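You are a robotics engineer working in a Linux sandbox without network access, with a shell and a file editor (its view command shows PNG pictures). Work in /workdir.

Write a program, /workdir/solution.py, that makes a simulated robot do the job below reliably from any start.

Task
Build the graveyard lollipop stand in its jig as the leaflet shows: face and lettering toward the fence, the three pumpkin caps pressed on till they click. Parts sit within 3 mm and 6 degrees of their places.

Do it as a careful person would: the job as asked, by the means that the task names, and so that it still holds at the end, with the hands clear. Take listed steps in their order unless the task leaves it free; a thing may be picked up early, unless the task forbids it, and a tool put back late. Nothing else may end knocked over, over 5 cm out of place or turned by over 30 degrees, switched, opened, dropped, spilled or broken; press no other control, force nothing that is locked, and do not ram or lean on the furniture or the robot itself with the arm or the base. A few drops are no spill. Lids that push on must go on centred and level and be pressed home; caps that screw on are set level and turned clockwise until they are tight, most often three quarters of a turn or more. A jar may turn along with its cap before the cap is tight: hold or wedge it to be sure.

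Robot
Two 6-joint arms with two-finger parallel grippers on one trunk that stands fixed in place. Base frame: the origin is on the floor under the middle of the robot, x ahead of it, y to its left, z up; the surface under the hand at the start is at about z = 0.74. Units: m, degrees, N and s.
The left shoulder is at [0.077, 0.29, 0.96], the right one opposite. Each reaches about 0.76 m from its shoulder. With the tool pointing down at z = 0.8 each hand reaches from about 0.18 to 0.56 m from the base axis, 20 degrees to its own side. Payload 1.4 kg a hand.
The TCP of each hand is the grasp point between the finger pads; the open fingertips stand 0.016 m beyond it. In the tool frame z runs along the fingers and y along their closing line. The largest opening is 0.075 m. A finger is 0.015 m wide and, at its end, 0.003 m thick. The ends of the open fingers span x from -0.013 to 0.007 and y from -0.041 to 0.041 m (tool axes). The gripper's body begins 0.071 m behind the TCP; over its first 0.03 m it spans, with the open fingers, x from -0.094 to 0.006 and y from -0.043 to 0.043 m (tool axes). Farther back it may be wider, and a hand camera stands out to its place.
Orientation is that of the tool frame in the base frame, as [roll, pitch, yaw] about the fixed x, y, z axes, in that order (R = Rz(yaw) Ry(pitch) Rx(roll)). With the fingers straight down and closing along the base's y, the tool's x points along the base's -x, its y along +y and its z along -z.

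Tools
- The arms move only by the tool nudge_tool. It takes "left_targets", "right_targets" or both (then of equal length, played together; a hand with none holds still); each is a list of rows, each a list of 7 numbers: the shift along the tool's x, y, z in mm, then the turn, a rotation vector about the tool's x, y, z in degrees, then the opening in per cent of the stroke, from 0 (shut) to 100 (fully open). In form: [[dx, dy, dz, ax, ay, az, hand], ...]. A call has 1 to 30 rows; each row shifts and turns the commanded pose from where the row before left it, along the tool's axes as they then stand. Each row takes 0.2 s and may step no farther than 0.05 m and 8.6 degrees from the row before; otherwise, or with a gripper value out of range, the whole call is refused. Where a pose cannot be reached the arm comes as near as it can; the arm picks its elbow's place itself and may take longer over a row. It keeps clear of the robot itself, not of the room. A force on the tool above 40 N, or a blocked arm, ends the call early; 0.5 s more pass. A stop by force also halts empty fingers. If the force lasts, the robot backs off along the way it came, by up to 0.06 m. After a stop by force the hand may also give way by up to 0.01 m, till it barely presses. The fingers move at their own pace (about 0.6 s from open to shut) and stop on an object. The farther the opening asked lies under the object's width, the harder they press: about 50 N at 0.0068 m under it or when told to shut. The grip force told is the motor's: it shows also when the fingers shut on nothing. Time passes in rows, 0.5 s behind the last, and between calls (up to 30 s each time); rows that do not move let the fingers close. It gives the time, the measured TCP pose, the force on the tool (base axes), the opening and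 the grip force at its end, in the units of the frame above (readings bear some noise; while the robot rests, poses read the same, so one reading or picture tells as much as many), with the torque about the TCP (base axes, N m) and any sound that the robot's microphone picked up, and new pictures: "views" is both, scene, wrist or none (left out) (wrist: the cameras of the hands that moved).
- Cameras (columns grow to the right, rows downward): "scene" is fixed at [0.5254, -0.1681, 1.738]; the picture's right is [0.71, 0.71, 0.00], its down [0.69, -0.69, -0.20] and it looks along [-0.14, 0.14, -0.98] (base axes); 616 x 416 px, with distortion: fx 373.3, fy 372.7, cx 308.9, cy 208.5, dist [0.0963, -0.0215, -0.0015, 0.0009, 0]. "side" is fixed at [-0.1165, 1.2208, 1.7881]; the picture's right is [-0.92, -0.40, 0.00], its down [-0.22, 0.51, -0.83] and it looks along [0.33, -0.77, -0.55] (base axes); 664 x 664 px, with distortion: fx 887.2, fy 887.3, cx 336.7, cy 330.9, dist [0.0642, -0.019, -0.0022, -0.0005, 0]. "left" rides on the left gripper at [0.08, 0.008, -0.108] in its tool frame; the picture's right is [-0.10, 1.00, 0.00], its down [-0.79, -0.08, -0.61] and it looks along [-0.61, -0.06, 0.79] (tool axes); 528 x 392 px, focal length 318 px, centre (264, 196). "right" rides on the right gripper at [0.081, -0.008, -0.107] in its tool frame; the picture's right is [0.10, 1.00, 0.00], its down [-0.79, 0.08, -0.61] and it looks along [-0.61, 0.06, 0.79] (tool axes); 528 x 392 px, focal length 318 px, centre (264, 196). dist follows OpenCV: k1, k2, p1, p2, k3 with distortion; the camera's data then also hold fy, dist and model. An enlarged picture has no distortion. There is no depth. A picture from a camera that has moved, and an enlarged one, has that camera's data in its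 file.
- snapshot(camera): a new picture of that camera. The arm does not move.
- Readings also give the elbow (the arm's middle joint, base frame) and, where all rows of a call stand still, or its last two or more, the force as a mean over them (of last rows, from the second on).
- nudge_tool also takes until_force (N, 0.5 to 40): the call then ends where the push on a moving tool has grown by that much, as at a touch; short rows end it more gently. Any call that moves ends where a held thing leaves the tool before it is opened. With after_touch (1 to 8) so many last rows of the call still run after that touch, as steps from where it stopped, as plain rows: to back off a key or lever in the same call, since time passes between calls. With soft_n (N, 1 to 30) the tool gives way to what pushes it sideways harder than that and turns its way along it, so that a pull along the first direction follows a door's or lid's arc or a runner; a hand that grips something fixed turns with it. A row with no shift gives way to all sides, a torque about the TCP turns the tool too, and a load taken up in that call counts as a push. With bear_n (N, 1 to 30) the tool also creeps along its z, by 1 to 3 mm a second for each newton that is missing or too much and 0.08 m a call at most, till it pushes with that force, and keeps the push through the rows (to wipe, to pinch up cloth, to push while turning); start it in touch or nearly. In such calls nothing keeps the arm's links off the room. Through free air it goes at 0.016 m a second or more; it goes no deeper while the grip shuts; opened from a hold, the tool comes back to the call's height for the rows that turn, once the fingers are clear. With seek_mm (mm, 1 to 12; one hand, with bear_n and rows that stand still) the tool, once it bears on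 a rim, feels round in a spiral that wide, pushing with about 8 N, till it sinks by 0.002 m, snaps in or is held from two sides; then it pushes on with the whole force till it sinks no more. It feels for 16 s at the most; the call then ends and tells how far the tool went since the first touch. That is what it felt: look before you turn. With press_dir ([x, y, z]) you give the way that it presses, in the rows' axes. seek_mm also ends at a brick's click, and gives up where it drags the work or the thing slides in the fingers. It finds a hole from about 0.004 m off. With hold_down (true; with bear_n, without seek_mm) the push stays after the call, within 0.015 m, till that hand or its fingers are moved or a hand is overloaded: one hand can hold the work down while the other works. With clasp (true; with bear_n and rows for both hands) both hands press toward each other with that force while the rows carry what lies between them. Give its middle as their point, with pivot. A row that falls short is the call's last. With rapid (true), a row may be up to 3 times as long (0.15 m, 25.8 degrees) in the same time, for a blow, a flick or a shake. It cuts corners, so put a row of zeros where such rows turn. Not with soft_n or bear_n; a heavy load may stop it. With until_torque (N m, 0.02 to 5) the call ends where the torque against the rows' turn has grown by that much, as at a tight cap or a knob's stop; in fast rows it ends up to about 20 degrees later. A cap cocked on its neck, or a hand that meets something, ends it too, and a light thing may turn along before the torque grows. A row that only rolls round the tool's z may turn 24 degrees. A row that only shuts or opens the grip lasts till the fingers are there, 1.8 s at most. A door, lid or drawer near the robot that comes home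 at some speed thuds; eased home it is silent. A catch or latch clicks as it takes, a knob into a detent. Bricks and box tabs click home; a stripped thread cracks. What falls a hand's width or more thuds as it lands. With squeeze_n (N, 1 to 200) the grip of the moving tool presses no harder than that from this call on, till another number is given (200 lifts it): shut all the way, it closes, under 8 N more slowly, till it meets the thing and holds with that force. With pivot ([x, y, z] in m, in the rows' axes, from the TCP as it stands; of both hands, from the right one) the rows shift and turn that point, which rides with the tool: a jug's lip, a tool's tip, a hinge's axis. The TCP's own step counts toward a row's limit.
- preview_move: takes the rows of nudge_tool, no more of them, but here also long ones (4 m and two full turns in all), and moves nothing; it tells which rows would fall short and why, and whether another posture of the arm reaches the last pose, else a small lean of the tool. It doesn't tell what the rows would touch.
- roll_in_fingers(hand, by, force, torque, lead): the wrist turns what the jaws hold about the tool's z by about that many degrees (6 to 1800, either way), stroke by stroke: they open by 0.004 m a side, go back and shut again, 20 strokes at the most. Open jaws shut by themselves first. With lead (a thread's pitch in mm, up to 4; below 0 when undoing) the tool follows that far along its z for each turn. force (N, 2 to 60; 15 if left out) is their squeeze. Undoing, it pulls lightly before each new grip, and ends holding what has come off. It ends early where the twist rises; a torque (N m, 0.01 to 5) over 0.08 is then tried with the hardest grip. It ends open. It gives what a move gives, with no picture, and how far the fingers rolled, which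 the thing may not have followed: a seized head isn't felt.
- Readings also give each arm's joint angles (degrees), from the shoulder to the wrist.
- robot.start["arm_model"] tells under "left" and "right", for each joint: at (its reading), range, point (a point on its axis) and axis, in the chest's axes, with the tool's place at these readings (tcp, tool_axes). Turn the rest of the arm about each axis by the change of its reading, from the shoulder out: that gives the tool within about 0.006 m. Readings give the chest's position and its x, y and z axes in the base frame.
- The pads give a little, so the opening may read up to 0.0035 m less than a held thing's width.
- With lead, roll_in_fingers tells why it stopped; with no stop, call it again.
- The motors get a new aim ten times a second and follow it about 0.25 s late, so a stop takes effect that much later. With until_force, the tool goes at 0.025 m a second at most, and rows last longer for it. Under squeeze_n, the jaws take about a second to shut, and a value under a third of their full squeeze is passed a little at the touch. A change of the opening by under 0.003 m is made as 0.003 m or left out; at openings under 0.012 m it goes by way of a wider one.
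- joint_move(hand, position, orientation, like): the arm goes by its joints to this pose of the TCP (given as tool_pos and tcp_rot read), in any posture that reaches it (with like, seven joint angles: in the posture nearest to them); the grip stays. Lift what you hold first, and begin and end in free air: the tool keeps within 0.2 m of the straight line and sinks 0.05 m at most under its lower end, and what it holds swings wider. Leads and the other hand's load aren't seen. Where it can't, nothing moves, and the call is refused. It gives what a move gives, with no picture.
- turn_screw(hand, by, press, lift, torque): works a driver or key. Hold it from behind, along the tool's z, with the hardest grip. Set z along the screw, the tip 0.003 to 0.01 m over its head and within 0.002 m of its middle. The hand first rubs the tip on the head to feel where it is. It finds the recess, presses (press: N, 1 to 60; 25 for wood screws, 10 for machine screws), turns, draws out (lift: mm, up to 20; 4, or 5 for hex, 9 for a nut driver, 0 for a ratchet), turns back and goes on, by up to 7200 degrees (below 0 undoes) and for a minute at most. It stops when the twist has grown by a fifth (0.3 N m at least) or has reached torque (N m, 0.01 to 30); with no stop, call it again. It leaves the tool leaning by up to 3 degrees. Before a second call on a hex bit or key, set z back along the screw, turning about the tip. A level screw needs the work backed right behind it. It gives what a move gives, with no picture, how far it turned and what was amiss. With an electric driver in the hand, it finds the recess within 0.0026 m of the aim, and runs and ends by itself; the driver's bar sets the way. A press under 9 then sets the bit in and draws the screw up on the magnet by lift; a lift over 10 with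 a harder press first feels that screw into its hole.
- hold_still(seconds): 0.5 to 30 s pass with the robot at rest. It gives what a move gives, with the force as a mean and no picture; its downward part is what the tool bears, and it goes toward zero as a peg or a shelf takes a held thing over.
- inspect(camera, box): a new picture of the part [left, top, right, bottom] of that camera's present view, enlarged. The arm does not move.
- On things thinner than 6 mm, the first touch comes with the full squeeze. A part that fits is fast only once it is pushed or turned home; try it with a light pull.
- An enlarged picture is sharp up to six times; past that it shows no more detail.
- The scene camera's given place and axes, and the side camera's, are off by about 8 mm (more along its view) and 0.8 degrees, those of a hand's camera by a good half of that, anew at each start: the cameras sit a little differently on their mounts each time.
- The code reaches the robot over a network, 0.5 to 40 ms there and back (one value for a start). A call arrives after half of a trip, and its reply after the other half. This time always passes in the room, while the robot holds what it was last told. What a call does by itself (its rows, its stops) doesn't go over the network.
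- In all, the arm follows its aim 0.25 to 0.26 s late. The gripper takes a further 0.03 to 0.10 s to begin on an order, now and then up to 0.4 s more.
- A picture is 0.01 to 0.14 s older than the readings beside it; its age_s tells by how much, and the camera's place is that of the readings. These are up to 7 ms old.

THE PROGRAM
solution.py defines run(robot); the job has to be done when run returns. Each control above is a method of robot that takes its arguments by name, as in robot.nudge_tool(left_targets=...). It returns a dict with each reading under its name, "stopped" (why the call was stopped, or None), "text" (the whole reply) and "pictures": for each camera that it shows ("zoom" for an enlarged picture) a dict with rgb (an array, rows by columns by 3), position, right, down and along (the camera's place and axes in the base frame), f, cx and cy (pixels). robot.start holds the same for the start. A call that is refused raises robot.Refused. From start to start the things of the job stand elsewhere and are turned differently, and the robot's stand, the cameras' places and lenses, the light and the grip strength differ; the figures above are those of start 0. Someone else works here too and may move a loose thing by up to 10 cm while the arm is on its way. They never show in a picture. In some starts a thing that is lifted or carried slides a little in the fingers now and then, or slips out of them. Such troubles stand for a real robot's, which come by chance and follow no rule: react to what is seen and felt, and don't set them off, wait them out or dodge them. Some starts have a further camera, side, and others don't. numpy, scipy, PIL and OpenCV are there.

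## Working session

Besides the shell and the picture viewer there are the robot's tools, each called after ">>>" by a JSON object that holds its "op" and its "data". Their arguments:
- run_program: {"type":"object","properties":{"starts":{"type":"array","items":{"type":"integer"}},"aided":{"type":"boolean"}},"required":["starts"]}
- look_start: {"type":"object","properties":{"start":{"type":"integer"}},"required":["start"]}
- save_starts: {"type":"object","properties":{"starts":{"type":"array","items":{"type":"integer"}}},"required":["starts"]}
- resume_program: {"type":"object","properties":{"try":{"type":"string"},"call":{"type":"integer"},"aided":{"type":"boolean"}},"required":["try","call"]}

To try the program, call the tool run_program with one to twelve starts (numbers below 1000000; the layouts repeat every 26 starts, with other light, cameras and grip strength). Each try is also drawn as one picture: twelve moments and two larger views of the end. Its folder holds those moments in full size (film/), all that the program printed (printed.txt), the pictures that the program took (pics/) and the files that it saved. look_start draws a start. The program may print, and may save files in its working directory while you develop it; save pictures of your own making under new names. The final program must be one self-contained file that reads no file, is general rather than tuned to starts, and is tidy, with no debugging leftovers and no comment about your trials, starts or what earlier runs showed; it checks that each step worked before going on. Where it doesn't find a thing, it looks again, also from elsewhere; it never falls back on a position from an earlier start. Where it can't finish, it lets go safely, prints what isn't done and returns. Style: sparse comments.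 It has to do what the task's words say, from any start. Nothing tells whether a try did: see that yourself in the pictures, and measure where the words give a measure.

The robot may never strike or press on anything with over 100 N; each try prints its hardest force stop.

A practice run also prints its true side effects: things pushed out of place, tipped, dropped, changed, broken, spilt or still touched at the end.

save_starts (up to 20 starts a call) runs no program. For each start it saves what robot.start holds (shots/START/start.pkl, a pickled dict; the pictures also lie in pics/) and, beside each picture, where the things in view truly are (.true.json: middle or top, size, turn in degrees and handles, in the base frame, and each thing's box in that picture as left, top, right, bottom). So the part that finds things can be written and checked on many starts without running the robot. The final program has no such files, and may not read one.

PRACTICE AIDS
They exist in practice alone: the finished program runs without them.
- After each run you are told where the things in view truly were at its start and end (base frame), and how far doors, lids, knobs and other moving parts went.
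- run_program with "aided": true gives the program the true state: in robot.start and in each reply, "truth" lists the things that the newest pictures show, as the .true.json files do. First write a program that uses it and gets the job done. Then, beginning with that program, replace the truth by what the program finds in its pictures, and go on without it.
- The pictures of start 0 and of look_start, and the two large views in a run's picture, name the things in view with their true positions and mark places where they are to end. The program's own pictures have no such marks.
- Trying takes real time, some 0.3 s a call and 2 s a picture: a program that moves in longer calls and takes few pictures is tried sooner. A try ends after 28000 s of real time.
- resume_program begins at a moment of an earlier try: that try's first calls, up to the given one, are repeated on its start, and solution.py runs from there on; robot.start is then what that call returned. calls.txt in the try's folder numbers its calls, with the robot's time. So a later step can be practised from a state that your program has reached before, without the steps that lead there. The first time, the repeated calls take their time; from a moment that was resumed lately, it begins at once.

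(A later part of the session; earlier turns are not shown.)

>>> {"op": "run_program", "data": {"starts": [16,17,18,19,20,21]}}

```text
start 16: the program ran to its end; ended at 3368 s after 2473 calls; force stops 0; side effects: none; picture: runs/038_start16/film.png
truly, at the start (base frame, m): pegged tree half middle [0.487, -0.412, 0.816], turned -95.0 degrees; forked tree half middle [0.555, -0.417, 0.817], turned -95.0 degrees; round gravestone middle [0.344, -0.44, 0.782], turned -95.0 degrees; cross gravestone middle [0.414, -0.446, 0.788], turned -95.0 degrees; pointed gravestone middle [0.351, -0.36, 0.786], turned -95.0 degrees; plywood ghost middle [0.421, -0.366, 0.796], turned -95.0 degrees; fence post middle [0.65, 0.05, 0.768], turned -178.0 degrees; fence post middle [0.342, 0.153, 0.768], turned -14.0 degrees; fence post middle [0.536, 0.022, 0.768], turned -47.0 degrees; fence rail middle [0.408, -0.102, 0.756], turned -87.0 degrees; yellow ball lollipop middle [0.663, -0.044, 0.752], turned 133.0 degrees; purple ball lollipop middle [0.356, 0.044, 0.748], turned -144.0 degrees; red ball lollipop middle [0.311, -0.139, 0.748], turned -175.0 degrees; pumpkin cap middle [0.427, 0.195, 0.771], turned -95.0 degrees; pumpkin cap middle [0.492, 0.19, 0.771], turned -95.0 degrees; pumpkin cap middle [0.556, 0.184, 0.771], turned -95.0 degrees
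truly, at the end (base frame, m): pegged tree half middle [0.571, -0.225, 0.824], turned 90.0 degrees; forked tree half middle [0.571, -0.225, 0.839], turned 0.0 degrees; round gravestone middle [0.549, -0.037, 0.79], turned -90.0 degrees; cross gravestone middle [0.55, -0.095, 0.796], turned -90.0 degrees; pointed gravestone middle [0.55, -0.152, 0.794], turned -91.0 degrees; plywood ghost middle [0.601, -0.153, 0.804], turned -90.0 degrees; fence post middle [0.5, -0.135, 0.781], turned 169.0 degrees; fence post middle [0.499, -0.24, 0.781], turned -102.0 degrees; fence post middle [0.5, -0.03, 0.781], turned -8.0 degrees; fence rail middle [0.5, -0.135, 0.794], turned -90.0 degrees; yellow ball lollipop middle [0.599, -0.023, 0.799], turned 77.0 degrees; purple ball lollipop middle [0.601, -0.06, 0.799], turned 75.0 degrees; red ball lollipop middle [0.603, -0.101, 0.799], turned 76.0 degrees; pumpkin cap middle [0.499, -0.24, 0.811], turned -83.0 degrees; pumpkin cap middle [0.5, -0.135, 0.811], turned -143.0 degrees; pumpkin cap middle [0.5, -0.03, 0.811], turned 96.0 degrees
The stand is built.
calls 2473 real 3415 in calls 2693

start 17: the program ran to its end; ended at 3895 s after 2929 calls; force stops 0; side effects: none; picture: runs/038_start17/film.png
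truly, at the start (base frame, m): pegged tree half middle [0.533, -0.344, 0.816], turned -77.0 degrees; forked tree half middle [0.599, -0.328, 0.817], turned -77.0 degrees; round gravestone middle [0.406, -0.414, 0.782], turned -77.0 degrees; cross gravestone middle [0.474, -0.398, 0.788], turned -77.0 degrees; pointed gravestone middle [0.388, -0.337, 0.786], turned -77.0 degrees; plywood ghost middle [0.456, -0.321, 0.796], turned -77.0 degrees; fence post middle [0.493, 0.072, 0.768], turned 39.0 degrees; fence post middle [0.79, 0.15, 0.768], turned 127.0 degrees; fence post middle [0.42, 0.243, 0.768], turned 129.0 degrees; fence rail middle [0.483, -0.078, 0.756], turned -86.0 degrees; yellow ball lollipop middle [0.353, 0.138, 0.748], turned 105.0 degrees; purple ball lollipop middle [0.38, -0.111, 0.748], turned -170.0 degrees; red ball lollipop middle [0.385, 0.039, 0.748], turned 160.0 degrees; pumpkin cap middle [0.501, 0.236, 0.771], turned -90.0 degrees; pumpkin cap middle [0.566, 0.237, 0.771], turned -90.0 degrees; pumpkin cap middle [0.631, 0.237, 0.771], turned -90.0 degrees
truly, at the end (base frame, m): pegged tree half middle [0.622, -0.175, 0.824], turned -90.0 degrees; forked tree half middle [0.622, -0.175, 0.839], turned -1.0 degrees; round gravestone middle [0.6, 0.014, 0.79], turned -91.0 degrees; cross gravestone middle [0.599, -0.044, 0.796], turned -90.0 degrees; pointed gravestone middle [0.6, -0.102, 0.794], turned -90.0 degrees; plywood ghost middle [0.652, -0.102, 0.804], turned -90.0 degrees; fence post middle [0.55, -0.189, 0.781], turned -14.0 degrees; fence post middle [0.807, 0.114, 0.747], turned -173.0 degrees; fence post middle [0.55, -0.084, 0.781], turned 38.0 degrees; fence rail middle [0.483, -0.078, 0.756], turned -86.0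 degrees; yellow ball lollipop middle [0.652, 0.03, 0.799], turned 76.0 degrees; purple ball lollipop middle [0.654, -0.008, 0.799], turned 76.0 degrees; red ball lollipop middle [0.652, -0.05, 0.8], turned 75.0 degrees; pumpkin cap middle [0.501, 0.236, 0.771], turned -90.0 degrees; pumpkin cap middle [0.566, 0.237, 0.771], turned -90.0 degrees; pumpkin cap middle [0.631, 0.237, 0.771], turned -90.0 degrees
no proper hold of the post
no proper hold of the post
no way to take the post
no way to take the post
no way to take the post
no way to take the post
no way to take the post
no way to take the post
Not done: post, rail, cap, cap, cap
calls 2929 real 3683 in calls 2781

start 18: the program ran to its end; ended at 486 s after 492 calls; force stops 0; side effects: none; picture: runs/038_start18/film.png
truly, at the start (base frame, m): pegged tree half middle [0.507, -0.403, 0.816], turned -103.0 degrees; forked tree half middle [0.573, -0.418, 0.817], turned -103.0 degrees; round gravestone middle [0.362, -0.411, 0.782], turned -103.0 degrees; cross gravestone middle [0.43, -0.426, 0.788], turned -103.0 degrees; pointed gravestone middle [0.38, -0.333, 0.786], turned -103.0 degrees; plywood ghost middle [0.448, -0.348, 0.796], turned -103.0 degrees; fence post middle [0.641, 0.091, 0.768], turned 108.0 degrees; fence post middle [0.332, -0.027, 0.768], turned -175.0 degrees; fence post middle [0.645, 0.154, 0.768], turned 48.0 degrees; fence rail middle [0.398, -0.131, 0.756], turned -90.0 degrees; yellow ball lollipop middle [0.339, 0.163, 0.748], turned 144.0 degrees; purple ball lollipop middle [0.665, -0.086, 0.748], turned 157.0 degrees; red ball lollipop middle [0.26, -0.053, 0.748], turned 147.0 degrees; pumpkin cap middle [0.429, 0.174, 0.771], turned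 -90.0 degrees; pumpkin cap middle [0.494, 0.174, 0.771], turned -90.0 degrees; pumpkin cap middle [0.559, 0.174, 0.771], turned -90.0 degrees
truly, at the end (base frame, m): pegged tree half middle [0.507, -0.403, 0.816], turned -103.0 degrees; forked tree half middle [0.573, -0.418, 0.817], turned -103.0 degrees; round gravestone middle [0.362, -0.411, 0.782], turned -103.0 degrees; cross gravestone middle [0.43, -0.426, 0.788], turned -103.0 degrees; pointed gravestone middle [0.38, -0.333, 0.786], turned -103.0 degrees; plywood ghost middle [0.448, -0.348, 0.796], turned -103.0 degrees; fence post middle [0.641, 0.091, 0.768], turned 108.0 degrees; fence post middle [0.332, -0.027, 0.768], turned -175.0 degrees; fence post middle [0.645, 0.154, 0.768], turned 48.0 degrees; fence rail middle [0.398, -0.131, 0.756], turned -90.0 degrees; yellow ball lollipop middle [0.339, 0.163, 0.748], turned 144.0 degrees; purple ball lollipop middle [0.297, -0.168, 0.749], turned -149.0 degrees; red ball lollipop middle [0.26, -0.053, 0.748], turned 147.0 degrees; pumpkin cap middle [0.429, 0.174, 0.771], turned -90.0 degrees; pumpkin cap middle [0.494, 0.174, 0.771], turned -90.0 degrees; pumpkin cap middle [0.559, 0.174, 0.771], turned -90.0 degrees
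~~~~~~~~~^^^^^^^^^^^^^^^^^^^^^^^^^^^^^^^^^^^^^^^^^^^^^^^^^^^^^^^^^^^^^^^^^^^^^^^^^^^^^^^^^^
cv2.error: OpenCV(4.12.0) /io/opencv/modules/imgproc/src/imgwarp.cpp:1713: error: (-215:Assertion failed) dst.cols < SHRT_MAX && dst.rows < SHRT_MAX && src.cols < SHRT_MAX && src.rows < SHRT_MAX in function 'remap'


Traceback ^^^^^^^^^^^^^^^^^^^^^^^^^^^^^^^^^^^
  File "solution.py", line 438, in sample
    return cv2.remap(image, uv[..., 0], uv[..., 1], cv2.INTER_LINEAR, borderMode=cv2.BORDER_REPLICATE)
           ~~~~~~~~~^^^^^^^^^^^^^^^^^^^^^^^^^^^^^^^^^^^^^^^^^^^^^^^^^^^^^^^^^^^^^^^^^^^^^^^^^^^^^^^^^^
cv2.error: OpenCV(4.12.0) /io/opencv/modules/imgproc/src/imgwarp.cpp:1713: error: (-215:Assertion failed) dst.cols < SHRT_MAX && dst.rows < SHRT_MAX && src.cols < SHRT_MAX && src.rows < SHRT_MAX in function 'remap'


Traceback ^^^^^^^^^^^^^^^^^^^^^^^^^^^^^^^^^^^
  File "solution.py", line 438, in sample
    return cv2.remap(image, uv[..., 0], uv[..., 1], cv2.INTER_LINEAR, borderMode=cv2.BORDER_REPLICATE)
           ~~~~~~~~~^^^^^^^^^^^^^^^^^^^^^^^^^^^^^^^^^^^^^^^^^^^^^^^^^^^^^^^^^^^^^^^^^^^^^^^^^^^^^^^^^^
cv2.error: OpenCV(4.12.0) /io/opencv/modules/imgproc/src/imgwarp.cpp:1713: error: (-215:Assertion failed) dst.cols < SHRT_MAX && dst.rows < SHRT_MAX && src.cols < SHRT_MAX && src.rows < SHRT_MAX in function 'remap'


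Traceback ^^^^^^^^^^^^^^^^^^^^^^^^^^^^^^^^^^^
  File "solution.py", line 438, in sample
    return cv2.remap(image, uv[..., 0], uv[..., 1], cv2.INTER_LINEAR, borderMode=cv2.BORDER_REPLICATE)
           ~~~~~~~~~^^^^^^^^^^^^^^^^^^^^^^^^^^^^^^^^^^^^^^^^^^^^^^^^^^^^^^^^^^^^^^^^^^^^^^^^^^^^^^^^^^
cv2.error: OpenCV(4.12.0) /io/opencv/modules/imgproc/src/imgwarp.cpp:1713: error: (-215:Assertion failed) dst.cols < SHRT_MAX && dst.rows < SHRT_MAX && src.cols < SHRT_MAX && src.rows < SHRT_MAX in function 'remap'


Traceback ^^^^^^^^^^^^^^^^^^^^^^^^^^^^^^^^^^^
  File "solution.py", line 438, in sample
    return cv2.remap(image, uv[..., 0], uv[..., 1], cv2.INTER_LINEAR, borderMode=cv2.BORDER_REPLICATE)
           ~~~~~~~~~^^^^^^^^^^^^^^^^^^^^^^^^^^^^^^^^^^^^^^^^^^^^^^^^^^^^^^^^^^^^^^^^^^^^^^^^^^^^^^^^^^
cv2.error: OpenCV(4.12.0) /io/opencv/modules/imgproc/src/imgwarp.cpp:1713: error: (-215:Assertion failed) dst.cols < SHRT_MAX && dst.rows < SHRT_MAX && src.cols < SHRT_MAX && src.rows < SHRT_MAX in function 'remap'


Not done: pegged, forked, yellow, purple, red, ghost, round, pointed, cross, post, post, post, rail, cap, cap, cap
calls 492 real 713 in calls 434

start 19: the program ran to its end; ended at 489 s after 531 calls; force stops 0; side effects: none; picture: runs/038_start19/film.png
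truly, at the start (base frame, m): pegged tree half middle [0.543, -0.321, 0.816], turned -104.0 degrees; forked tree half middle [0.609, -0.338, 0.817], turned -104.0 degrees; round gravestone middle [0.397, -0.326, 0.782], turned -104.0 degrees; cross gravestone middle [0.465, -0.343, 0.788], turned -104.0 degrees; pointed gravestone middle [0.417, -0.248, 0.786], turned -104.0 degrees; plywood ghost middle [0.485, -0.265, 0.796], turned -104.0 degrees; fence post middle [0.349, -0.003, 0.768], turned 9.0 degrees; fence post middle [0.454, 0.083, 0.768], turned -81.0 degrees; fence post middle [0.389, 0.058, 0.768], turned 13.0 degrees; fence rail middle [0.473, -0.065, 0.756], turned -84.0 degrees; yellow ball lollipop middle [0.761, 0.237, 0.748], turned -133.0 degrees; purple ball lollipop middle [0.699, 0.139, 0.748], turned 133.0 degrees; red ball lollipop middle [0.304, 0.096, 0.748], turned -172.0 degrees; pumpkin cap middle [0.479, 0.274, 0.771], turned -90.0 degrees; pumpkin cap middle [0.544, 0.274, 0.771], turned -90.0 degrees; pumpkin cap middle [0.609, 0.274, 0.771], turned -90.0 degrees
truly, at the end (base frame, m): pegged tree half middle [0.543, -0.321, 0.816], turned -104.0 degrees; forked tree half middle [0.609, -0.338, 0.817], turned -104.0 degrees; round gravestone middle [0.397, -0.326, 0.782], turned -104.0 degrees; cross gravestone middle [0.465, -0.343, 0.788], turned -104.0 degrees; pointed gravestone middle [0.417, -0.248, 0.786], turned -104.0 degrees; plywood ghost middle [0.485, -0.265, 0.796], turned -104.0 degrees; fence post middle [0.349, -0.003, 0.768], turned 9.0 degrees; fence post middle [0.454, 0.083, 0.768], turned -81.0 degrees; fence post middle [0.389, 0.058, 0.768], turned 13.0 degrees; fence rail middle [0.473, -0.065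, 0.756], turned -84.0 degrees; yellow ball lollipop middle [0.335, 0.27, 0.748], turned -168.0 degrees; purple ball lollipop middle [0.699, 0.139, 0.748], turned 133.0 degrees; red ball lollipop middle [0.304, 0.096, 0.748], turned -172.0 degrees; pumpkin cap middle [0.479, 0.274, 0.771], turned -90.0 degrees; pumpkin cap middle [0.544, 0.274, 0.771], turned -90.0 degrees; pumpkin cap middle [0.609, 0.274, 0.771], turned -90.0 degrees
~~~~~~~~~^^^^^^^^^^^^^^^^^^^^^^^^^^^^^^^^^^^^^^^^^^^^^^^^^^^^^^^^^^^^^^^^^^^^^^^^^^^^^^^^^^
cv2.error: OpenCV(4.12.0) /io/opencv/modules/imgproc/src/imgwarp.cpp:1713: error: (-215:Assertion failed) dst.cols < SHRT_MAX && dst.rows < SHRT_MAX && src.cols < SHRT_MAX && src.rows < SHRT_MAX in function 'remap'


Traceback ^^^^^^^^^^^^^^^^^^^^^^^^^^^^^^^^^^^
  File "solution.py", line 438, in sample
    return cv2.remap(image, uv[..., 0], uv[..., 1], cv2.INTER_LINEAR, borderMode=cv2.BORDER_REPLICATE)
           ~~~~~~~~~^^^^^^^^^^^^^^^^^^^^^^^^^^^^^^^^^^^^^^^^^^^^^^^^^^^^^^^^^^^^^^^^^^^^^^^^^^^^^^^^^^
cv2.error: OpenCV(4.12.0) /io/opencv/modules/imgproc/src/imgwarp.cpp:1713: error: (-215:Assertion failed) dst.cols < SHRT_MAX && dst.rows < SHRT_MAX && src.cols < SHRT_MAX && src.rows < SHRT_MAX in function 'remap'


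Traceback ^^^^^^^^^^^^^^^^^^^^^^^^^^^^^^^^^^^
  File "solution.py", line 438, in sample
    return cv2.remap(image, uv[..., 0], uv[..., 1], cv2.INTER_LINEAR, borderMode=cv2.BORDER_REPLICATE)
           ~~~~~~~~~^^^^^^^^^^^^^^^^^^^^^^^^^^^^^^^^^^^^^^^^^^^^^^^^^^^^^^^^^^^^^^^^^^^^^^^^^^^^^^^^^^
cv2.error: OpenCV(4.12.0) /io/opencv/modules/imgproc/src/imgwarp.cpp:1713: error: (-215:Assertion failed) dst.cols < SHRT_MAX && dst.rows < SHRT_MAX && src.cols < SHRT_MAX && src.rows < SHRT_MAX in function 'remap'


Traceback ^^^^^^^^^^^^^^^^^^^^^^^^^^^^^^^^^^^
  File "solution.py", line 438, in sample
    return cv2.remap(image, uv[..., 0], uv[..., 1], cv2.INTER_LINEAR, borderMode=cv2.BORDER_REPLICATE)
           ~~~~~~~~~^^^^^^^^^^^^^^^^^^^^^^^^^^^^^^^^^^^^^^^^^^^^^^^^^^^^^^^^^^^^^^^^^^^^^^^^^^^^^^^^^^
cv2.error: OpenCV(4.12.0) /io/opencv/modules/imgproc/src/imgwarp.cpp:1713: error: (-215:Assertion failed) dst.cols < SHRT_MAX && dst.rows < SHRT_MAX && src.cols < SHRT_MAX && src.rows < SHRT_MAX in function 'remap'


Traceback ^^^^^^^^^^^^^^^^^^^^^^^^^^^^^^^^^^^
  File "solution.py", line 438, in sample
    return cv2.remap(image, uv[..., 0], uv[..., 1], cv2.INTER_LINEAR, borderMode=cv2.BORDER_REPLICATE)
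           ~~~~~~~~~^^^^^^^^^^^^^^^^^^^^^^^^^^^^^^^^^^^^^^^^^^^^^^^^^^^^^^^^^^^^^^^^^^^^^^^^^^^^^^^^^^
cv2.error: OpenCV(4.12.0) /io/opencv/modules/imgproc/src/imgwarp.cpp:1713: error: (-215:Assertion failed) dst.cols < SHRT_MAX && dst.rows < SHRT_MAX && src.cols < SHRT_MAX && src.rows < SHRT_MAX in function 'remap'


Not done: pegged, forked, yellow, purple, red, ghost, round, pointed, cross, post, post, post, rail, cap, cap, cap
calls 531 real 756 in calls 461

start 20: the program ran to its end; ended at 4018 s after 2923 calls; force stops 0; side effects: none; picture: runs/038_start20/film.png
truly, at the start (base frame, m): pegged tree half middle [0.516, -0.324, 0.816], turned -80.0 degrees; forked tree half middle [0.583, -0.312, 0.817], turned -80.0 degrees; round gravestone middle [0.385, -0.388, 0.782], turned -80.0 degrees; cross gravestone middle [0.454, -0.376, 0.788], turned -80.0 degrees; pointed gravestone middle [0.371, -0.309, 0.786], turned -80.0 degrees; plywood ghost middle [0.44, -0.297, 0.796], turned -80.0 degrees; fence post middle [0.616, 0.062, 0.768], turned 5.0 degrees; fence post middle [0.234, 0.184, 0.768], turned 42.0 degrees; fence post middle [0.655, 0.129, 0.768], turned 162.0 degrees; fence rail middle [0.353, -0.069, 0.756], turned -96.0 degrees; yellow ball lollipop middle [0.344, 0.099, 0.748], turned 75.0 degrees; purple ball lollipop middle [0.254, -0.092, 0.748], turned 129.0 degrees; red ball lollipop middle [0.723, 0.165, 0.748], turned -23.0 degrees; pumpkin cap middle [0.403, 0.292, 0.771], turned -97.0 degrees; pumpkin cap middle [0.468, 0.284, 0.771], turned -97.0 degrees; pumpkin cap middle [0.532, 0.277, 0.771], turned -97.0 degrees
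truly, at the end (base frame, m): pegged tree half middle [0.521, -0.126, 0.824], turned 90.0 degrees; forked tree half middle [0.522, -0.126, 0.839], turned -180.0 degrees; round gravestone middle [0.499, 0.062, 0.79], turned -90.0 degrees; cross gravestone middle [0.499, 0.004, 0.796], turned -90.0 degrees; pointed gravestone middle [0.499, -0.054, 0.794], turned -90.0 degrees; plywood ghost middle [0.551, -0.053, 0.804], turned -90.0 degrees; fence post middle [0.448, 0.069, 0.781], turned 76.0 degrees; fence post middle [0.449, -0.141, 0.781], turned -68.0 degrees; fence post middle [0.449, -0.036, 0.781], turned 147.0 degrees; fence rail middle [0.449, -0.036, 0.794], turned -90.0 degrees; yellow ball lollipop middle [0.551, 0.077, 0.799], turned 75.0 degrees; purple ball lollipop middle [0.551, 0.039, 0.799], turned -15.0 degrees; red ball lollipop middle [0.551, 0.001, 0.799], turned 76.0 degrees; pumpkin cap middle [0.449, -0.036, 0.811], turned 140.0 degrees; pumpkin cap middle [0.448, 0.069, 0.811], turned -127.0 degrees; pumpkin cap middle [0.449, -0.141, 0.811], turned -114.0 degrees
The stand is built.
calls 2923 real 4073 in calls 3241

start 21: the program ran to its end; ended at 3392 s after 2617 calls; force stops 0; side effects: none; picture: runs/038_start21/film.png
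truly, at the start (base frame, m): pegged tree half middle [0.532, -0.318, 0.816], turned -87.0 degrees; forked tree half middle [0.6, -0.314, 0.817], turned -87.0 degrees; round gravestone middle [0.395, -0.366, 0.782], turned -87.0 degrees; cross gravestone middle [0.465, -0.362, 0.788], turned -87.0 degrees; pointed gravestone middle [0.39, -0.287, 0.786], turned -87.0 degrees; plywood ghost middle [0.46, -0.282, 0.796], turned -87.0 degrees; fence post middle [0.602, 0.116, 0.768], turned 172.0 degrees; fence post middle [0.63, 0.239, 0.768], turned -63.0 degrees; fence post middle [0.372, 0.118, 0.768], turned 0.0 degrees; fence rail middle [0.432, 0.015, 0.756], turned -93.0 degrees; yellow ball lollipop middle [0.712, 0.305, 0.748], turned -119.0 degrees; purple ball lollipop middle [0.662, 0.127, 0.748], turned 135.0 degrees; red ball lollipop middle [0.295, -0.106, 0.748], turned 145.0 degrees; pumpkin cap middle [0.4, 0.291, 0.771], turned -87.0 degrees; pumpkin cap middle [0.465, 0.294, 0.771], turned -87.0 degrees; pumpkin cap middle [0.53, 0.297, 0.771], turned -87.0 degrees
truly, at the end (base frame, m): pegged tree half middle [0.571, -0.124, 0.824], turned 90.0 degrees; forked tree half middle [0.571, -0.124, 0.839], turned 0.0 degrees; round gravestone middle [0.549, 0.063, 0.79], turned -91.0 degrees; cross gravestone middle [0.549, 0.005, 0.796], turned -90.0 degrees; pointed gravestone middle [0.549, -0.053, 0.794], turned -91.0 degrees; plywood ghost middle [0.601, -0.053, 0.804], turned -91.0 degrees; fence post middle [0.499, 0.07, 0.781], turned -166.0 degrees; fence post middle [0.499, -0.034, 0.781], turned -92.0 degrees; fence post middle [0.499, -0.14, 0.781], turned 0.0 degrees; fence rail middle [0.499, -0.034, 0.794], turned -90.0 degrees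; yellow ball lollipop middle [0.604, 0.08, 0.799], turned 103.0 degrees; purple ball lollipop middle [0.601, 0.04, 0.799], turned 76.0 degrees; red ball lollipop middle [0.6, 0.004, 0.799], turned 74.0 degrees; pumpkin cap middle [0.499, -0.14, 0.811], turned -83.0 degrees; pumpkin cap middle [0.465, 0.294, 0.771], turned -87.0 degrees; pumpkin cap middle [0.189, 0.05, 0.751], turned -175.0 degrees
, 0], uv[..., 1], cv2.INTER_LINEAR, borderMode=cv2.BORDER_REPLICATE)
           ~~~~~~~~~^^^^^^^^^^^^^^^^^^^^^^^^^^^^^^^^^^^^^^^^^^^^^^^^^^^^^^^^^^^^^^^^^^^^^^^^^^^^^^^^^^
cv2.error: OpenCV(4.12.0) /io/opencv/modules/imgproc/src/imgwarp.cpp:1713: error: (-215:Assertion failed) dst.cols < SHRT_MAX && dst.rows < SHRT_MAX && src.cols < SHRT_MAX && src.rows < SHRT_MAX in function 'remap'


Traceback ^^^^^^^^^^^^^^^^^^^^^^^^^^^^^^^^^^^
  File "solution.py", line 438, in sample
    return cv2.remap(image, uv[..., 0], uv[..., 1], cv2.INTER_LINEAR, borderMode=cv2.BORDER_REPLICATE)
           ~~~~~~~~~^^^^^^^^^^^^^^^^^^^^^^^^^^^^^^^^^^^^^^^^^^^^^^^^^^^^^^^^^^^^^^^^^^^^^^^^^^^^^^^^^^
cv2.error: OpenCV(4.12.0) /io/opencv/modules/imgproc/src/imgwarp.cpp:1713: error: (-215:Assertion failed) dst.cols < SHRT_MAX && dst.rows < SHRT_MAX && src.cols < SHRT_MAX && src.rows < SHRT_MAX in function 'remap'


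Traceback ^^^^^^^^^^^^^^^^^^^^^^^^^^^^^^^^^^^
  File "solution.py", line 438, in sample
    return cv2.remap(image, uv[..., 0], uv[..., 1], cv2.INTER_LINEAR, borderMode=cv2.BORDER_REPLICATE)
           ~~~~~~~~~^^^^^^^^^^^^^^^^^^^^^^^^^^^^^^^^^^^^^^^^^^^^^^^^^^^^^^^^^^^^^^^^^^^^^^^^^^^^^^^^^^
cv2.error: OpenCV(4.12.0) /io/opencv/modules/imgproc/src/imgwarp.cpp:1713: error: (-215:Assertion failed) dst.cols < SHRT_MAX && dst.rows < SHRT_MAX && src.cols < SHRT_MAX && src.rows < SHRT_MAX in function 'remap'


Traceback ^^^^^^^^^^^^^^^^^^^^^^^^^^^^^^^^^^^
  File "solution.py", line 438, in sample
    return cv2.remap(image, uv[..., 0], uv[..., 1], cv2.INTER_LINEAR, borderMode=cv2.BORDER_REPLICATE)
           ~~~~~~~~~^^^^^^^^^^^^^^^^^^^^^^^^^^^^^^^^^^^^^^^^^^^^^^^^^^^^^^^^^^^^^^^^^^^^^^^^^^^^^^^^^^
cv2.error: OpenCV(4.12.0) /io/opencv/modules/imgproc/src/imgwarp.cpp:1713: error: (-215:Assertion failed) dst.cols < SHRT_MAX && dst.rows < SHRT_MAX && src.cols < SHRT_MAX && src.rows < SHRT_MAX in function 'remap'


Traceback ^^^^^^^^^^^^^^^^^^^^^^^^^^^^^^^^^^^
  File "solution.py", line 438, in sample
    return cv2.remap(image, uv[..., 0], uv[..., 1], cv2.INTER_LINEAR, borderMode=cv2.BORDER_REPLICATE)
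           ~~~~~~~~~^^^^^^^^^^^^^^^^^^^^^^^^^^^^^^^^^^^^^^^^^^^^^^^^^^^^^^^^^^^^^^^^^^^^^^^^^^^^^^^^^^
cv2.error: OpenCV(4.12.0) /io/opencv/modules/imgproc/src/imgwarp.cpp:1713: error: (-215:Assertion failed) dst.cols < SHRT_MAX && dst.rows < SHRT_MAX && src.cols < SHRT_MAX && src.rows < SHRT_MAX in function 'remap'


Not done: yellow, red, cap, cap
calls 2617 real 3418 in calls 2659
```

```bash
cd /workdir && ls && ls src dev && wc -l src/*
```

```text
__pycache__
build.sh
dev
final.sh
pics
runs
shots
solution.py
src
start0
dev:
aid.py
aim.py
body.py
brief.sh
c1.py
c10.py
c11.py
c12.py
c13.py
c14.py
c15.py
c16.py
c17.py
c18.py
c19.py
c2.py
c20.py
c21.py
c22.py
c23.py
c24.py
c25.py
c26.py
c27.py
c28.py
c29.py
c3.py
c30.py
c31.py
c32.py
c33.py
c4.py
c5.py
c6.py
c7.py
c8.py
c9.py
cal0.py
cal1.py
cal2.py
cal_s0.py
drop_hands.pkl
drop_poses.pkl
drop_poses2.pkl
drops.pkl
drops.py
e10.py
e11.py
e12.py
e13.py
e5.py
e6.py
e7.py
e8.py
e9.py
edges.py
exp1.py
exp2.py
exp3.py
exp4.py
exp5.py
harness.py
holders_0.pkl
holders_1.pkl
holders_10.pkl
holders_11.pkl
holders_13.pkl
holders_14.pkl
holders_2.pkl
holders_3.pkl
holders_4.pkl
holders_5.pkl
holders_6.pkl
holders_7.pkl
holders_8.pkl
kin.py
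lag.py
layouts.pkl
leans.py
lib.py
log.py
lolly.py
mini.py
mont.py
moved.py
off.py
offs.py
pics.py
rect.py
rel.py
rep.py
resume.py
resume.txt
shorts.py
show.sh
sight_030_start2.pkl
sight_030_start4.pkl
sightings.pkl
slips.py
slips2.py
solution_027.py
solution_030.py
solution_032.py
src_030
src_032
src_035
src_036
src_038
sub.py
sv.py
synth.pkl
t1.py
t10.py
t11.py
t12.py
t13.py
t14.py
t15.py
t16.py
t17.py
t2.py
t3.py
t4.py
t5.py
t6.py
t7.py
t8.py
t9.py
trace.py
trials.py

src:
10_geom.py
20_shapes.py
30_vision.py
40_room.py
50_rig.py
55_calibrate.py
60_bench.py
62_fallen.py
65_survey.py
70_plan.py
80_job.py
90_run.py
   245 src/10_geom.py
   160 src/20_shapes.py
   313 src/30_vision.py
   111 src/40_room.py
   457 src/50_rig.py
    69 src/55_calibrate.py
    47 src/60_bench.py
    87 src/62_fallen.py
   250 src/65_survey.py
   359 src/70_plan.py
   427 src/80_job.py
   361 src/90_run.py
  2886 total
```

```bash
cd /workdir && cat src/65_survey.py && grep -n "def sample" -A14 src/30_vision.py
```

```text
# ------------------------------------------------------------------ survey

UPRIGHT, ON_BACK, ON_FRONT = np.eye(4), ry(90), ry(-90)

# Per kind: its most telling material, how high that sits on it (mm), and the ways in which it comes to rest.
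LOOKS = {
    'pegged': ('bark', 35, [UPRIGHT, ON_BACK]), 'forked': ('bark', 90, [UPRIGHT, ON_BACK]),
    'ghost': ('white', 40, [UPRIGHT, ON_BACK, ON_FRONT]), 'cross': ('stone', 49, [UPRIGHT, ON_BACK]),
    'round': ('stone', 30, [UPRIGHT, ON_BACK]), 'pointed': ('stone', 30, [UPRIGHT, ON_BACK]),
    'post': ('black', 11, [UPRIGHT, ON_BACK]), 'rail': ('black', 4.5, [UPRIGHT, ON_BACK]),
    'cap': ('orange', 9, [UPRIGHT, ON_BACK, ry(145)]), 'leaflet': ('paper', 20, [ry(28.7)]),
    'rack': ('pine', 0, [UPRIGHT]), 'tray': ('pine', 0, [UPRIGHT]),
    **{colour: (colour, 90, [ry(83)]) for colour in STICK_HOLES},
}


def mosaic(robot, wide, X, zoom=3):
    """One sharp picture, pieced together from enlargements, of the part of the scene view that shows the points X."""
    uv = wide.project(X)
    uv = uv[wide.shows(uv, 0)]
    low, high = np.floor(uv.min(0)), np.ceil(uv.max(0))
    size = tuple(int(v) for v in zoom * (high - low))
    f, centre = zoom * wide.f, zoom * (wide.centre - low)

    def paste(picture, canvas):
        k = f / picture['f']
        corner = centre - 0.5 - k * (np.array([picture['cx'], picture['cy']]) - 0.5)
        return cv2.warpAffine(picture['rgb'], np.c_[k * np.eye(2), corner], size, canvas, cv2.INTER_LINEAR,
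                              cv2.BORDER_TRANSPARENT)

    canvas = paste(wide.picture, np.zeros((*size[::-1], 3), np.uint8))
    tile = wide.size / zoom
    rows = np.floor((uv[:, 1] - low[1]) / (tile[1] - 6))
    for row in np.unique(rows):
        u = uv[rows == row, 0]
        for left in np.arange(u.min(), u.max() + 1, tile[0] - 6):
            corner = np.clip((left - 3, low[1] + row * (tile[1] - 6) - 3), 0, wide.size - tile)
            box = [int(v) for v in (*corner, *(corner + tile))]
            canvas = paste(robot.inspect(camera='scene', box=box)['pictures']['zoom'], canvas)
    return View({'rgb': canvas, 'f': f, 'cx': centre[0], 'cy': centre[1]}, wide.eye)


def anchor(kind):
    return np.array([0, 0, LOOKS[kind][1] * MM])


def rested(kind, turn):
    """The pose, so turned, in which a thing stands on the level zero with its anchor over the origin."""
    pose = turn @ frame(None, -anchor(kind))
    return shift(z=-apply(pose, np.vstack(SHAPES[kind].corners))[:, 2].min()) @ pose


def ground_level(X, supports, inset=0.0):
    """Height of the bench, or of the flat-topped things on it, under the points."""
    level = np.full(X.shape[:-1], TABLE_Z)
    for thing in supports:
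        over = (np.abs(apply(inv(thing.pose), X)[..., :2]) < thing.shape.high[:2] - inset).all(-1)
        level[over] = np.maximum(level[over], thing.pose[2, 3])
    return level


def draped(kind, pose, supports):
    """A lying pose, tilted onto whatever it would cut through."""
    a, b = grid(np.arange(-40, 41, 4), np.arange(-40, 41, 4))
    about = frame(None, apply(pose, anchor(kind)))
    poses = about @ rx(a) @ ry(b) @ inv(about) @ pose
    X = apply(poses, SKINS[kind][::2])
    lift = (ground_level(X, supports, 0.002) - X[..., 2]).max(1)
    if pose[2, 2] > 0.7 or lift[len(a) // 2] < 0.003:
        return pose
    k = (lift + 0.1 * MM * np.hypot(a, b)).argmin()
    return shift(z=lift[k]) @ poses[k]


def likely_poses(thing, view, spots, blockers, turns, yaws=None, count=6):
    """The best few resting poses for a thing, by a sweep over the spots (points on what it may lie on)."""
    kind, shape, material = thing.kind, thing.shape, LOOKS[thing.kind][0]
    size = norm(np.vstack(shape.corners) - anchor(kind), axis=1).max()
    origin, found = view.eye.pose[:3, 3], []
    view.colours.clear()
    for turn in turns:
        rest = rested(kind, turn)
        X = spots + apply(rest, anchor(kind))
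        uv = view.project(X)
        ij = np.clip(uv, 0, view.size - 1).astype(int)
        fitting = view.colour(material, 2)[ij[:, 1], ij[:, 0]] * view.shows(uv)
        keep = np.argsort(-fitting)[:6000]
        keep = keep[fitting[keep] > (0.25 if material != 'pine' else -1)]
        keep = keep[~hidden(origin, X[keep], [*blockers, *view.eye.blockers])]
        cells = np.floor(spots[keep, :2] / 0.16) @ (1, 100)
        period = 360 / len(PINCHES[kind][1]) if kind in PINCHES and turn is UPRIGHT else 360
        for cell in np.unique(cells):
            at = spots[keep[cells == cell]]
            middle = at[norm(at - at.mean(0), axis=1).argmin()]
            blur = (3 if size < 0.04 else 6) * max(1, round(view.f * MM / norm(middle - origin)))
            for yaw in np.arange(0, period, max(5, 0.008 / size / DEG)) if yaws is None else yaws:
                outline = Outline(shape, frame(None, middle) @ rz(yaw) @ rest, view, (), 60, 300)
                if len(outline):
                    poses = frame(None, at) @ rz(yaw) @ rest
                    score = outline.score(poses, blur) / len(outline)
                    found += [(score[k], poses[k]) for k in np.argsort(-score)[:4]]
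    best = []
    for _, pose in sorted(found, key=lambda entry: -entry[0])[:400]:
        corners = apply(pose, box_points(shape.low, shape.high))
        if all(norm(corners - other, axis=1).max() > 0.008 + size / 5 for _, other in best):
            best.append((pose, corners))
    return [pose for pose, _ in best[:count]]


def best_fit(thing, poses, views, blockers, mm=(3, 3, 1), degrees=(1.5, 1.5, 3)):
    """The fit, begun at one of the poses, that agrees best with the views; None if there is no fair one."""
    spot, material = anchor(thing.kind), LOOKS[thing.kind][0]
    fellows = [(shape, pose) for shape, pose in blockers if shape is thing.shape]

    def distinct(fit):
        """Whether the fit is more than a known thing of that material over again."""
        X = apply(fit.pose, np.vstack([spot, facets(thing.kind)[0]]))
        within = (shape.distance(apply(inv(pose), X), shape.materials == material) < 1 * MM for shape, pose in blockers)
        in_line = (hidden(lens, lens + 1.5 * (X - lens), fellows) for lens in (view.eye.pose[:3, 3] for view in views))
        return not any(each[0] or each.mean() > 0.3 for each in within) and any(each.mean() < 0.5 for each in in_line)

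    def fair(fit):
        return fit.support > 0.5 and fit.points > 20 and distinct(fit)

    def merit(fit):
        return fit.merit * (0.85 if thing.kind == 'cap' and not thing.handled and fit.pose[2, 2] < 0.9 else 1)

    guesses = [Guess(pose, mm, degrees, frame(None, apply(pose, spot))) for pose in poses]
    fits = [Fit(thing.shape, guess, views, blockers) for guess in guesses]
    return max(filter(fair, fits), key=merit, default=None)


class Survey:
    """Keeps track of the things on the bench with the scene camera."""

    AREAS = {'leaflet': ((0.06, 0.28), (-0.22, 0.22)), 'rack': ((-0.28, 0.14), (-0.38, -0.16)),
             'tray': ((-0.28, 0.18), (0.14, 0.36))}

    def __init__(self, rig, parts, camera, balance):
        self.rig, self.parts, self.camera, self.balance = rig, parts, camera, balance
        self.holders = {kind: Thing(kind) for kind in self.AREAS}
        self.blocks = Thing('blocks')
        self.phantoms, self.latest = [], None
        for part in parts:
            part.racked = part.kind in RACK_PLACES
        rig.things += [*self.holders.values(), self.blocks, *parts]

    def view(self):
        """The whole bench, with the camera's pose tied to the base."""
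        rig = self.rig
        picture = straightened(rig.robot.snapshot(camera='scene')['pictures']['scene'])
        eye = Eye(Guess(self.camera, (3, 3, 8), 0.6), self.balance, rig.hands())
        view = mosaic(rig.robot, View(picture, eye), self.spots(*BENCH, 0.02))
        if sight(eye, rig.base.shape, rig.base.pose, [view], rig.blockers(rig.base)):
            self.camera = eye.pose
        self.latest = view.raw, view.centre
        return view

    def supports(self):
        return [thing for thing in self.rig.loose() if thing.kind in ('base', 'rack', 'tray')]

    def spots(self, xs, ys, step, supports=()):
        """A grid, given in the base's frame, on the bench and the supports; it leaves out the other kit."""
        x, y = grid(np.arange(*xs, step), np.arange(*ys, step))
        X = np.c_[x, y, 0 * x]
        X = apply(self.rig.base.pose, X[np.all([outside(X, *np.transpose(box) * MM) > 0 for box in OTHER_KIT], 0)])
        return np.c_[X[:, :2], ground_level(X, supports)]

    def confirm(self, thing, view):
        """Marks a thing as lost if the view shows that it has left its place."""
        if not thing.lost:
            guess = Guess(thing.pose, 1.5, 1.0, frame(None, apply(thing.pose, thing.shape.middle)))
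            fit = Fit(thing.shape, guess, [view], self.rig.blockers(thing))
            moved = norm(apply(fit.pose, thing.shape.middle) - guess.about[:3, 3]) > 0.005
            thing.lost = fit.points > 20 and (fit.support < 0.4 or moved)

    def find_holder(self, holder, view):
        racked = [part for part in self.parts if part.racked and holder.kind == 'rack']
        solids = [(holder.shape, np.eye(4))] + [(part.shape, RACK_PLACES[part.kind]) for part in racked]
        pieces = [(material, apply(pose, corners) / MM) for shape, pose in solids
                  for material, corners in zip(shape.materials, shape.corners)]
        loaded = Thing(holder.kind, shape=Shape(pieces, floor=-1)) if racked else holder
        blockers = self.rig.blockers(holder, *racked)
        poses = likely_poses(loaded, view, self.spots(*self.AREAS[holder.kind], 0.006), blockers, LOOKS[holder.kind][2],
                             np.arange(-36, 37, 3), 4)
        fit = best_fit(loaded, poses, [view], blockers, (3, 3, 0.5), (0.3, 0.3, 3))
        if fit:
            holder.put(fit.pose)
            for part in racked:
                part.put(fit.pose @ RACK_PLACES[part.kind])
        elif holder.pose is not None:
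            holder.lost = False

    def find(self, part, view):
        """Searches a view for a part."""
        spots, turns = self.spots(*BENCH, 0.003, self.supports()), LOOKS[part.kind][2]
        blocked = part.kind == 'rail' and not part.handled
        if blocked:
            spots[:, 2] = TABLE_Z - self.blocks.shape.low[2]
        blockers = self.rig.blockers(self.blocks)
        poses = likely_poses(part, view, spots, blockers, turns[:1] if part.kind in ('cap', 'rail') else turns)
        poses = [draped(part.kind, pose, self.supports()) for pose in poses
                 if all(kind != part.kind or norm(apply(pose, anchor(kind)) - at) > 0.01 for kind, at in self.phantoms)]
        fit = best_fit(part, poses, [view], blockers)
        self.trace(part, fit)  # dev
        if fit and fit.merit > 0.42:
            part.put(fit.pose)
            part.racked, part.evidence = False, None
            if blocked and self.blocks.lost:
                self.blocks.put(fit.pose)

    def solids(self, but):
        return [(part.shape, part.pose) for part in self.parts if not part.lost and part is not but]

    def find_fallen(self, part, view):
        """Searches for a part where the scene has changed since it was taken up."""
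        picture, pose = part.past
        changed = np.maximum(changes(view, *picture), silhouettes(view, [(part.shape, pose)]))
        evidence = Evidence(part.kind, view, self.solids(part), changed)
        spots = self.spots(*BENCH, 0.004) + 0.025 * UP
        votes = np.maximum(evidence.votes[LOOKS[part.kind][0]], 0)
        blur = 0.4 * part.shape.radius * view.f / norm(view.eye.pose[:3, 3] - spots[0])
        votes = sample(cv2.GaussianBlur(votes, (0, 0), blur), view.project(spots)[:, None])[:, 0]
        for kind, at in self.phantoms:
            votes[(kind == part.kind) & (norm(spots - at, axis=1) < 0.05)] /= 2
        poses, score = tumbled_poses(part.kind, spots[votes.argmax()], [evidence], 1)
        print('    fallen', part.kind, round(score, 2))  # dev
        if score > 0.06:
            part.put(poses[0])
            part.evidence = evidence

    def update(self, view, wanted):
        """Checks the holders and the wanted parts, and searches for those that are not where they were."""
        for thing in [*self.holders.values(), *wanted]:
            self.confirm(thing, view)
        racked = [part for part in wanted if part.racked]
        self.holders['rack'].lost |= bool(racked) and all(part.lost for part in racked)
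        for holder in self.holders.values():
            if holder.lost:
                self.find_holder(holder, view)
                for part in racked:
                    self.confirm(part, view)
        for part in sorted(wanted, key=lambda part: -part.shape.radius):
            if part.lost and part.past:
                self.find_fallen(part, view)
            if part.lost:
                self.find(part, view)
        view.colours.clear()


31:def sample(image, uv):
32-    uv = (uv - 0.5).astype(np.float32)
33-    return cv2.remap(image, uv[..., 0], uv[..., 1], cv2.INTER_LINEAR, borderMode=cv2.BORDER_REPLICATE)
34-
35-
36-class Eye:
37-    """A camera at one moment; all its pictures share the pose and the hands that stood in its way."""
38-
39-    def __init__(self, guess, balance=1.0, blockers=()):
40-        self.guess, self.balance, self.blockers = guess, balance, list(blockers)
41-
42-    @property
43-    def pose(self):
44-        return self.guess.pose
45-
```

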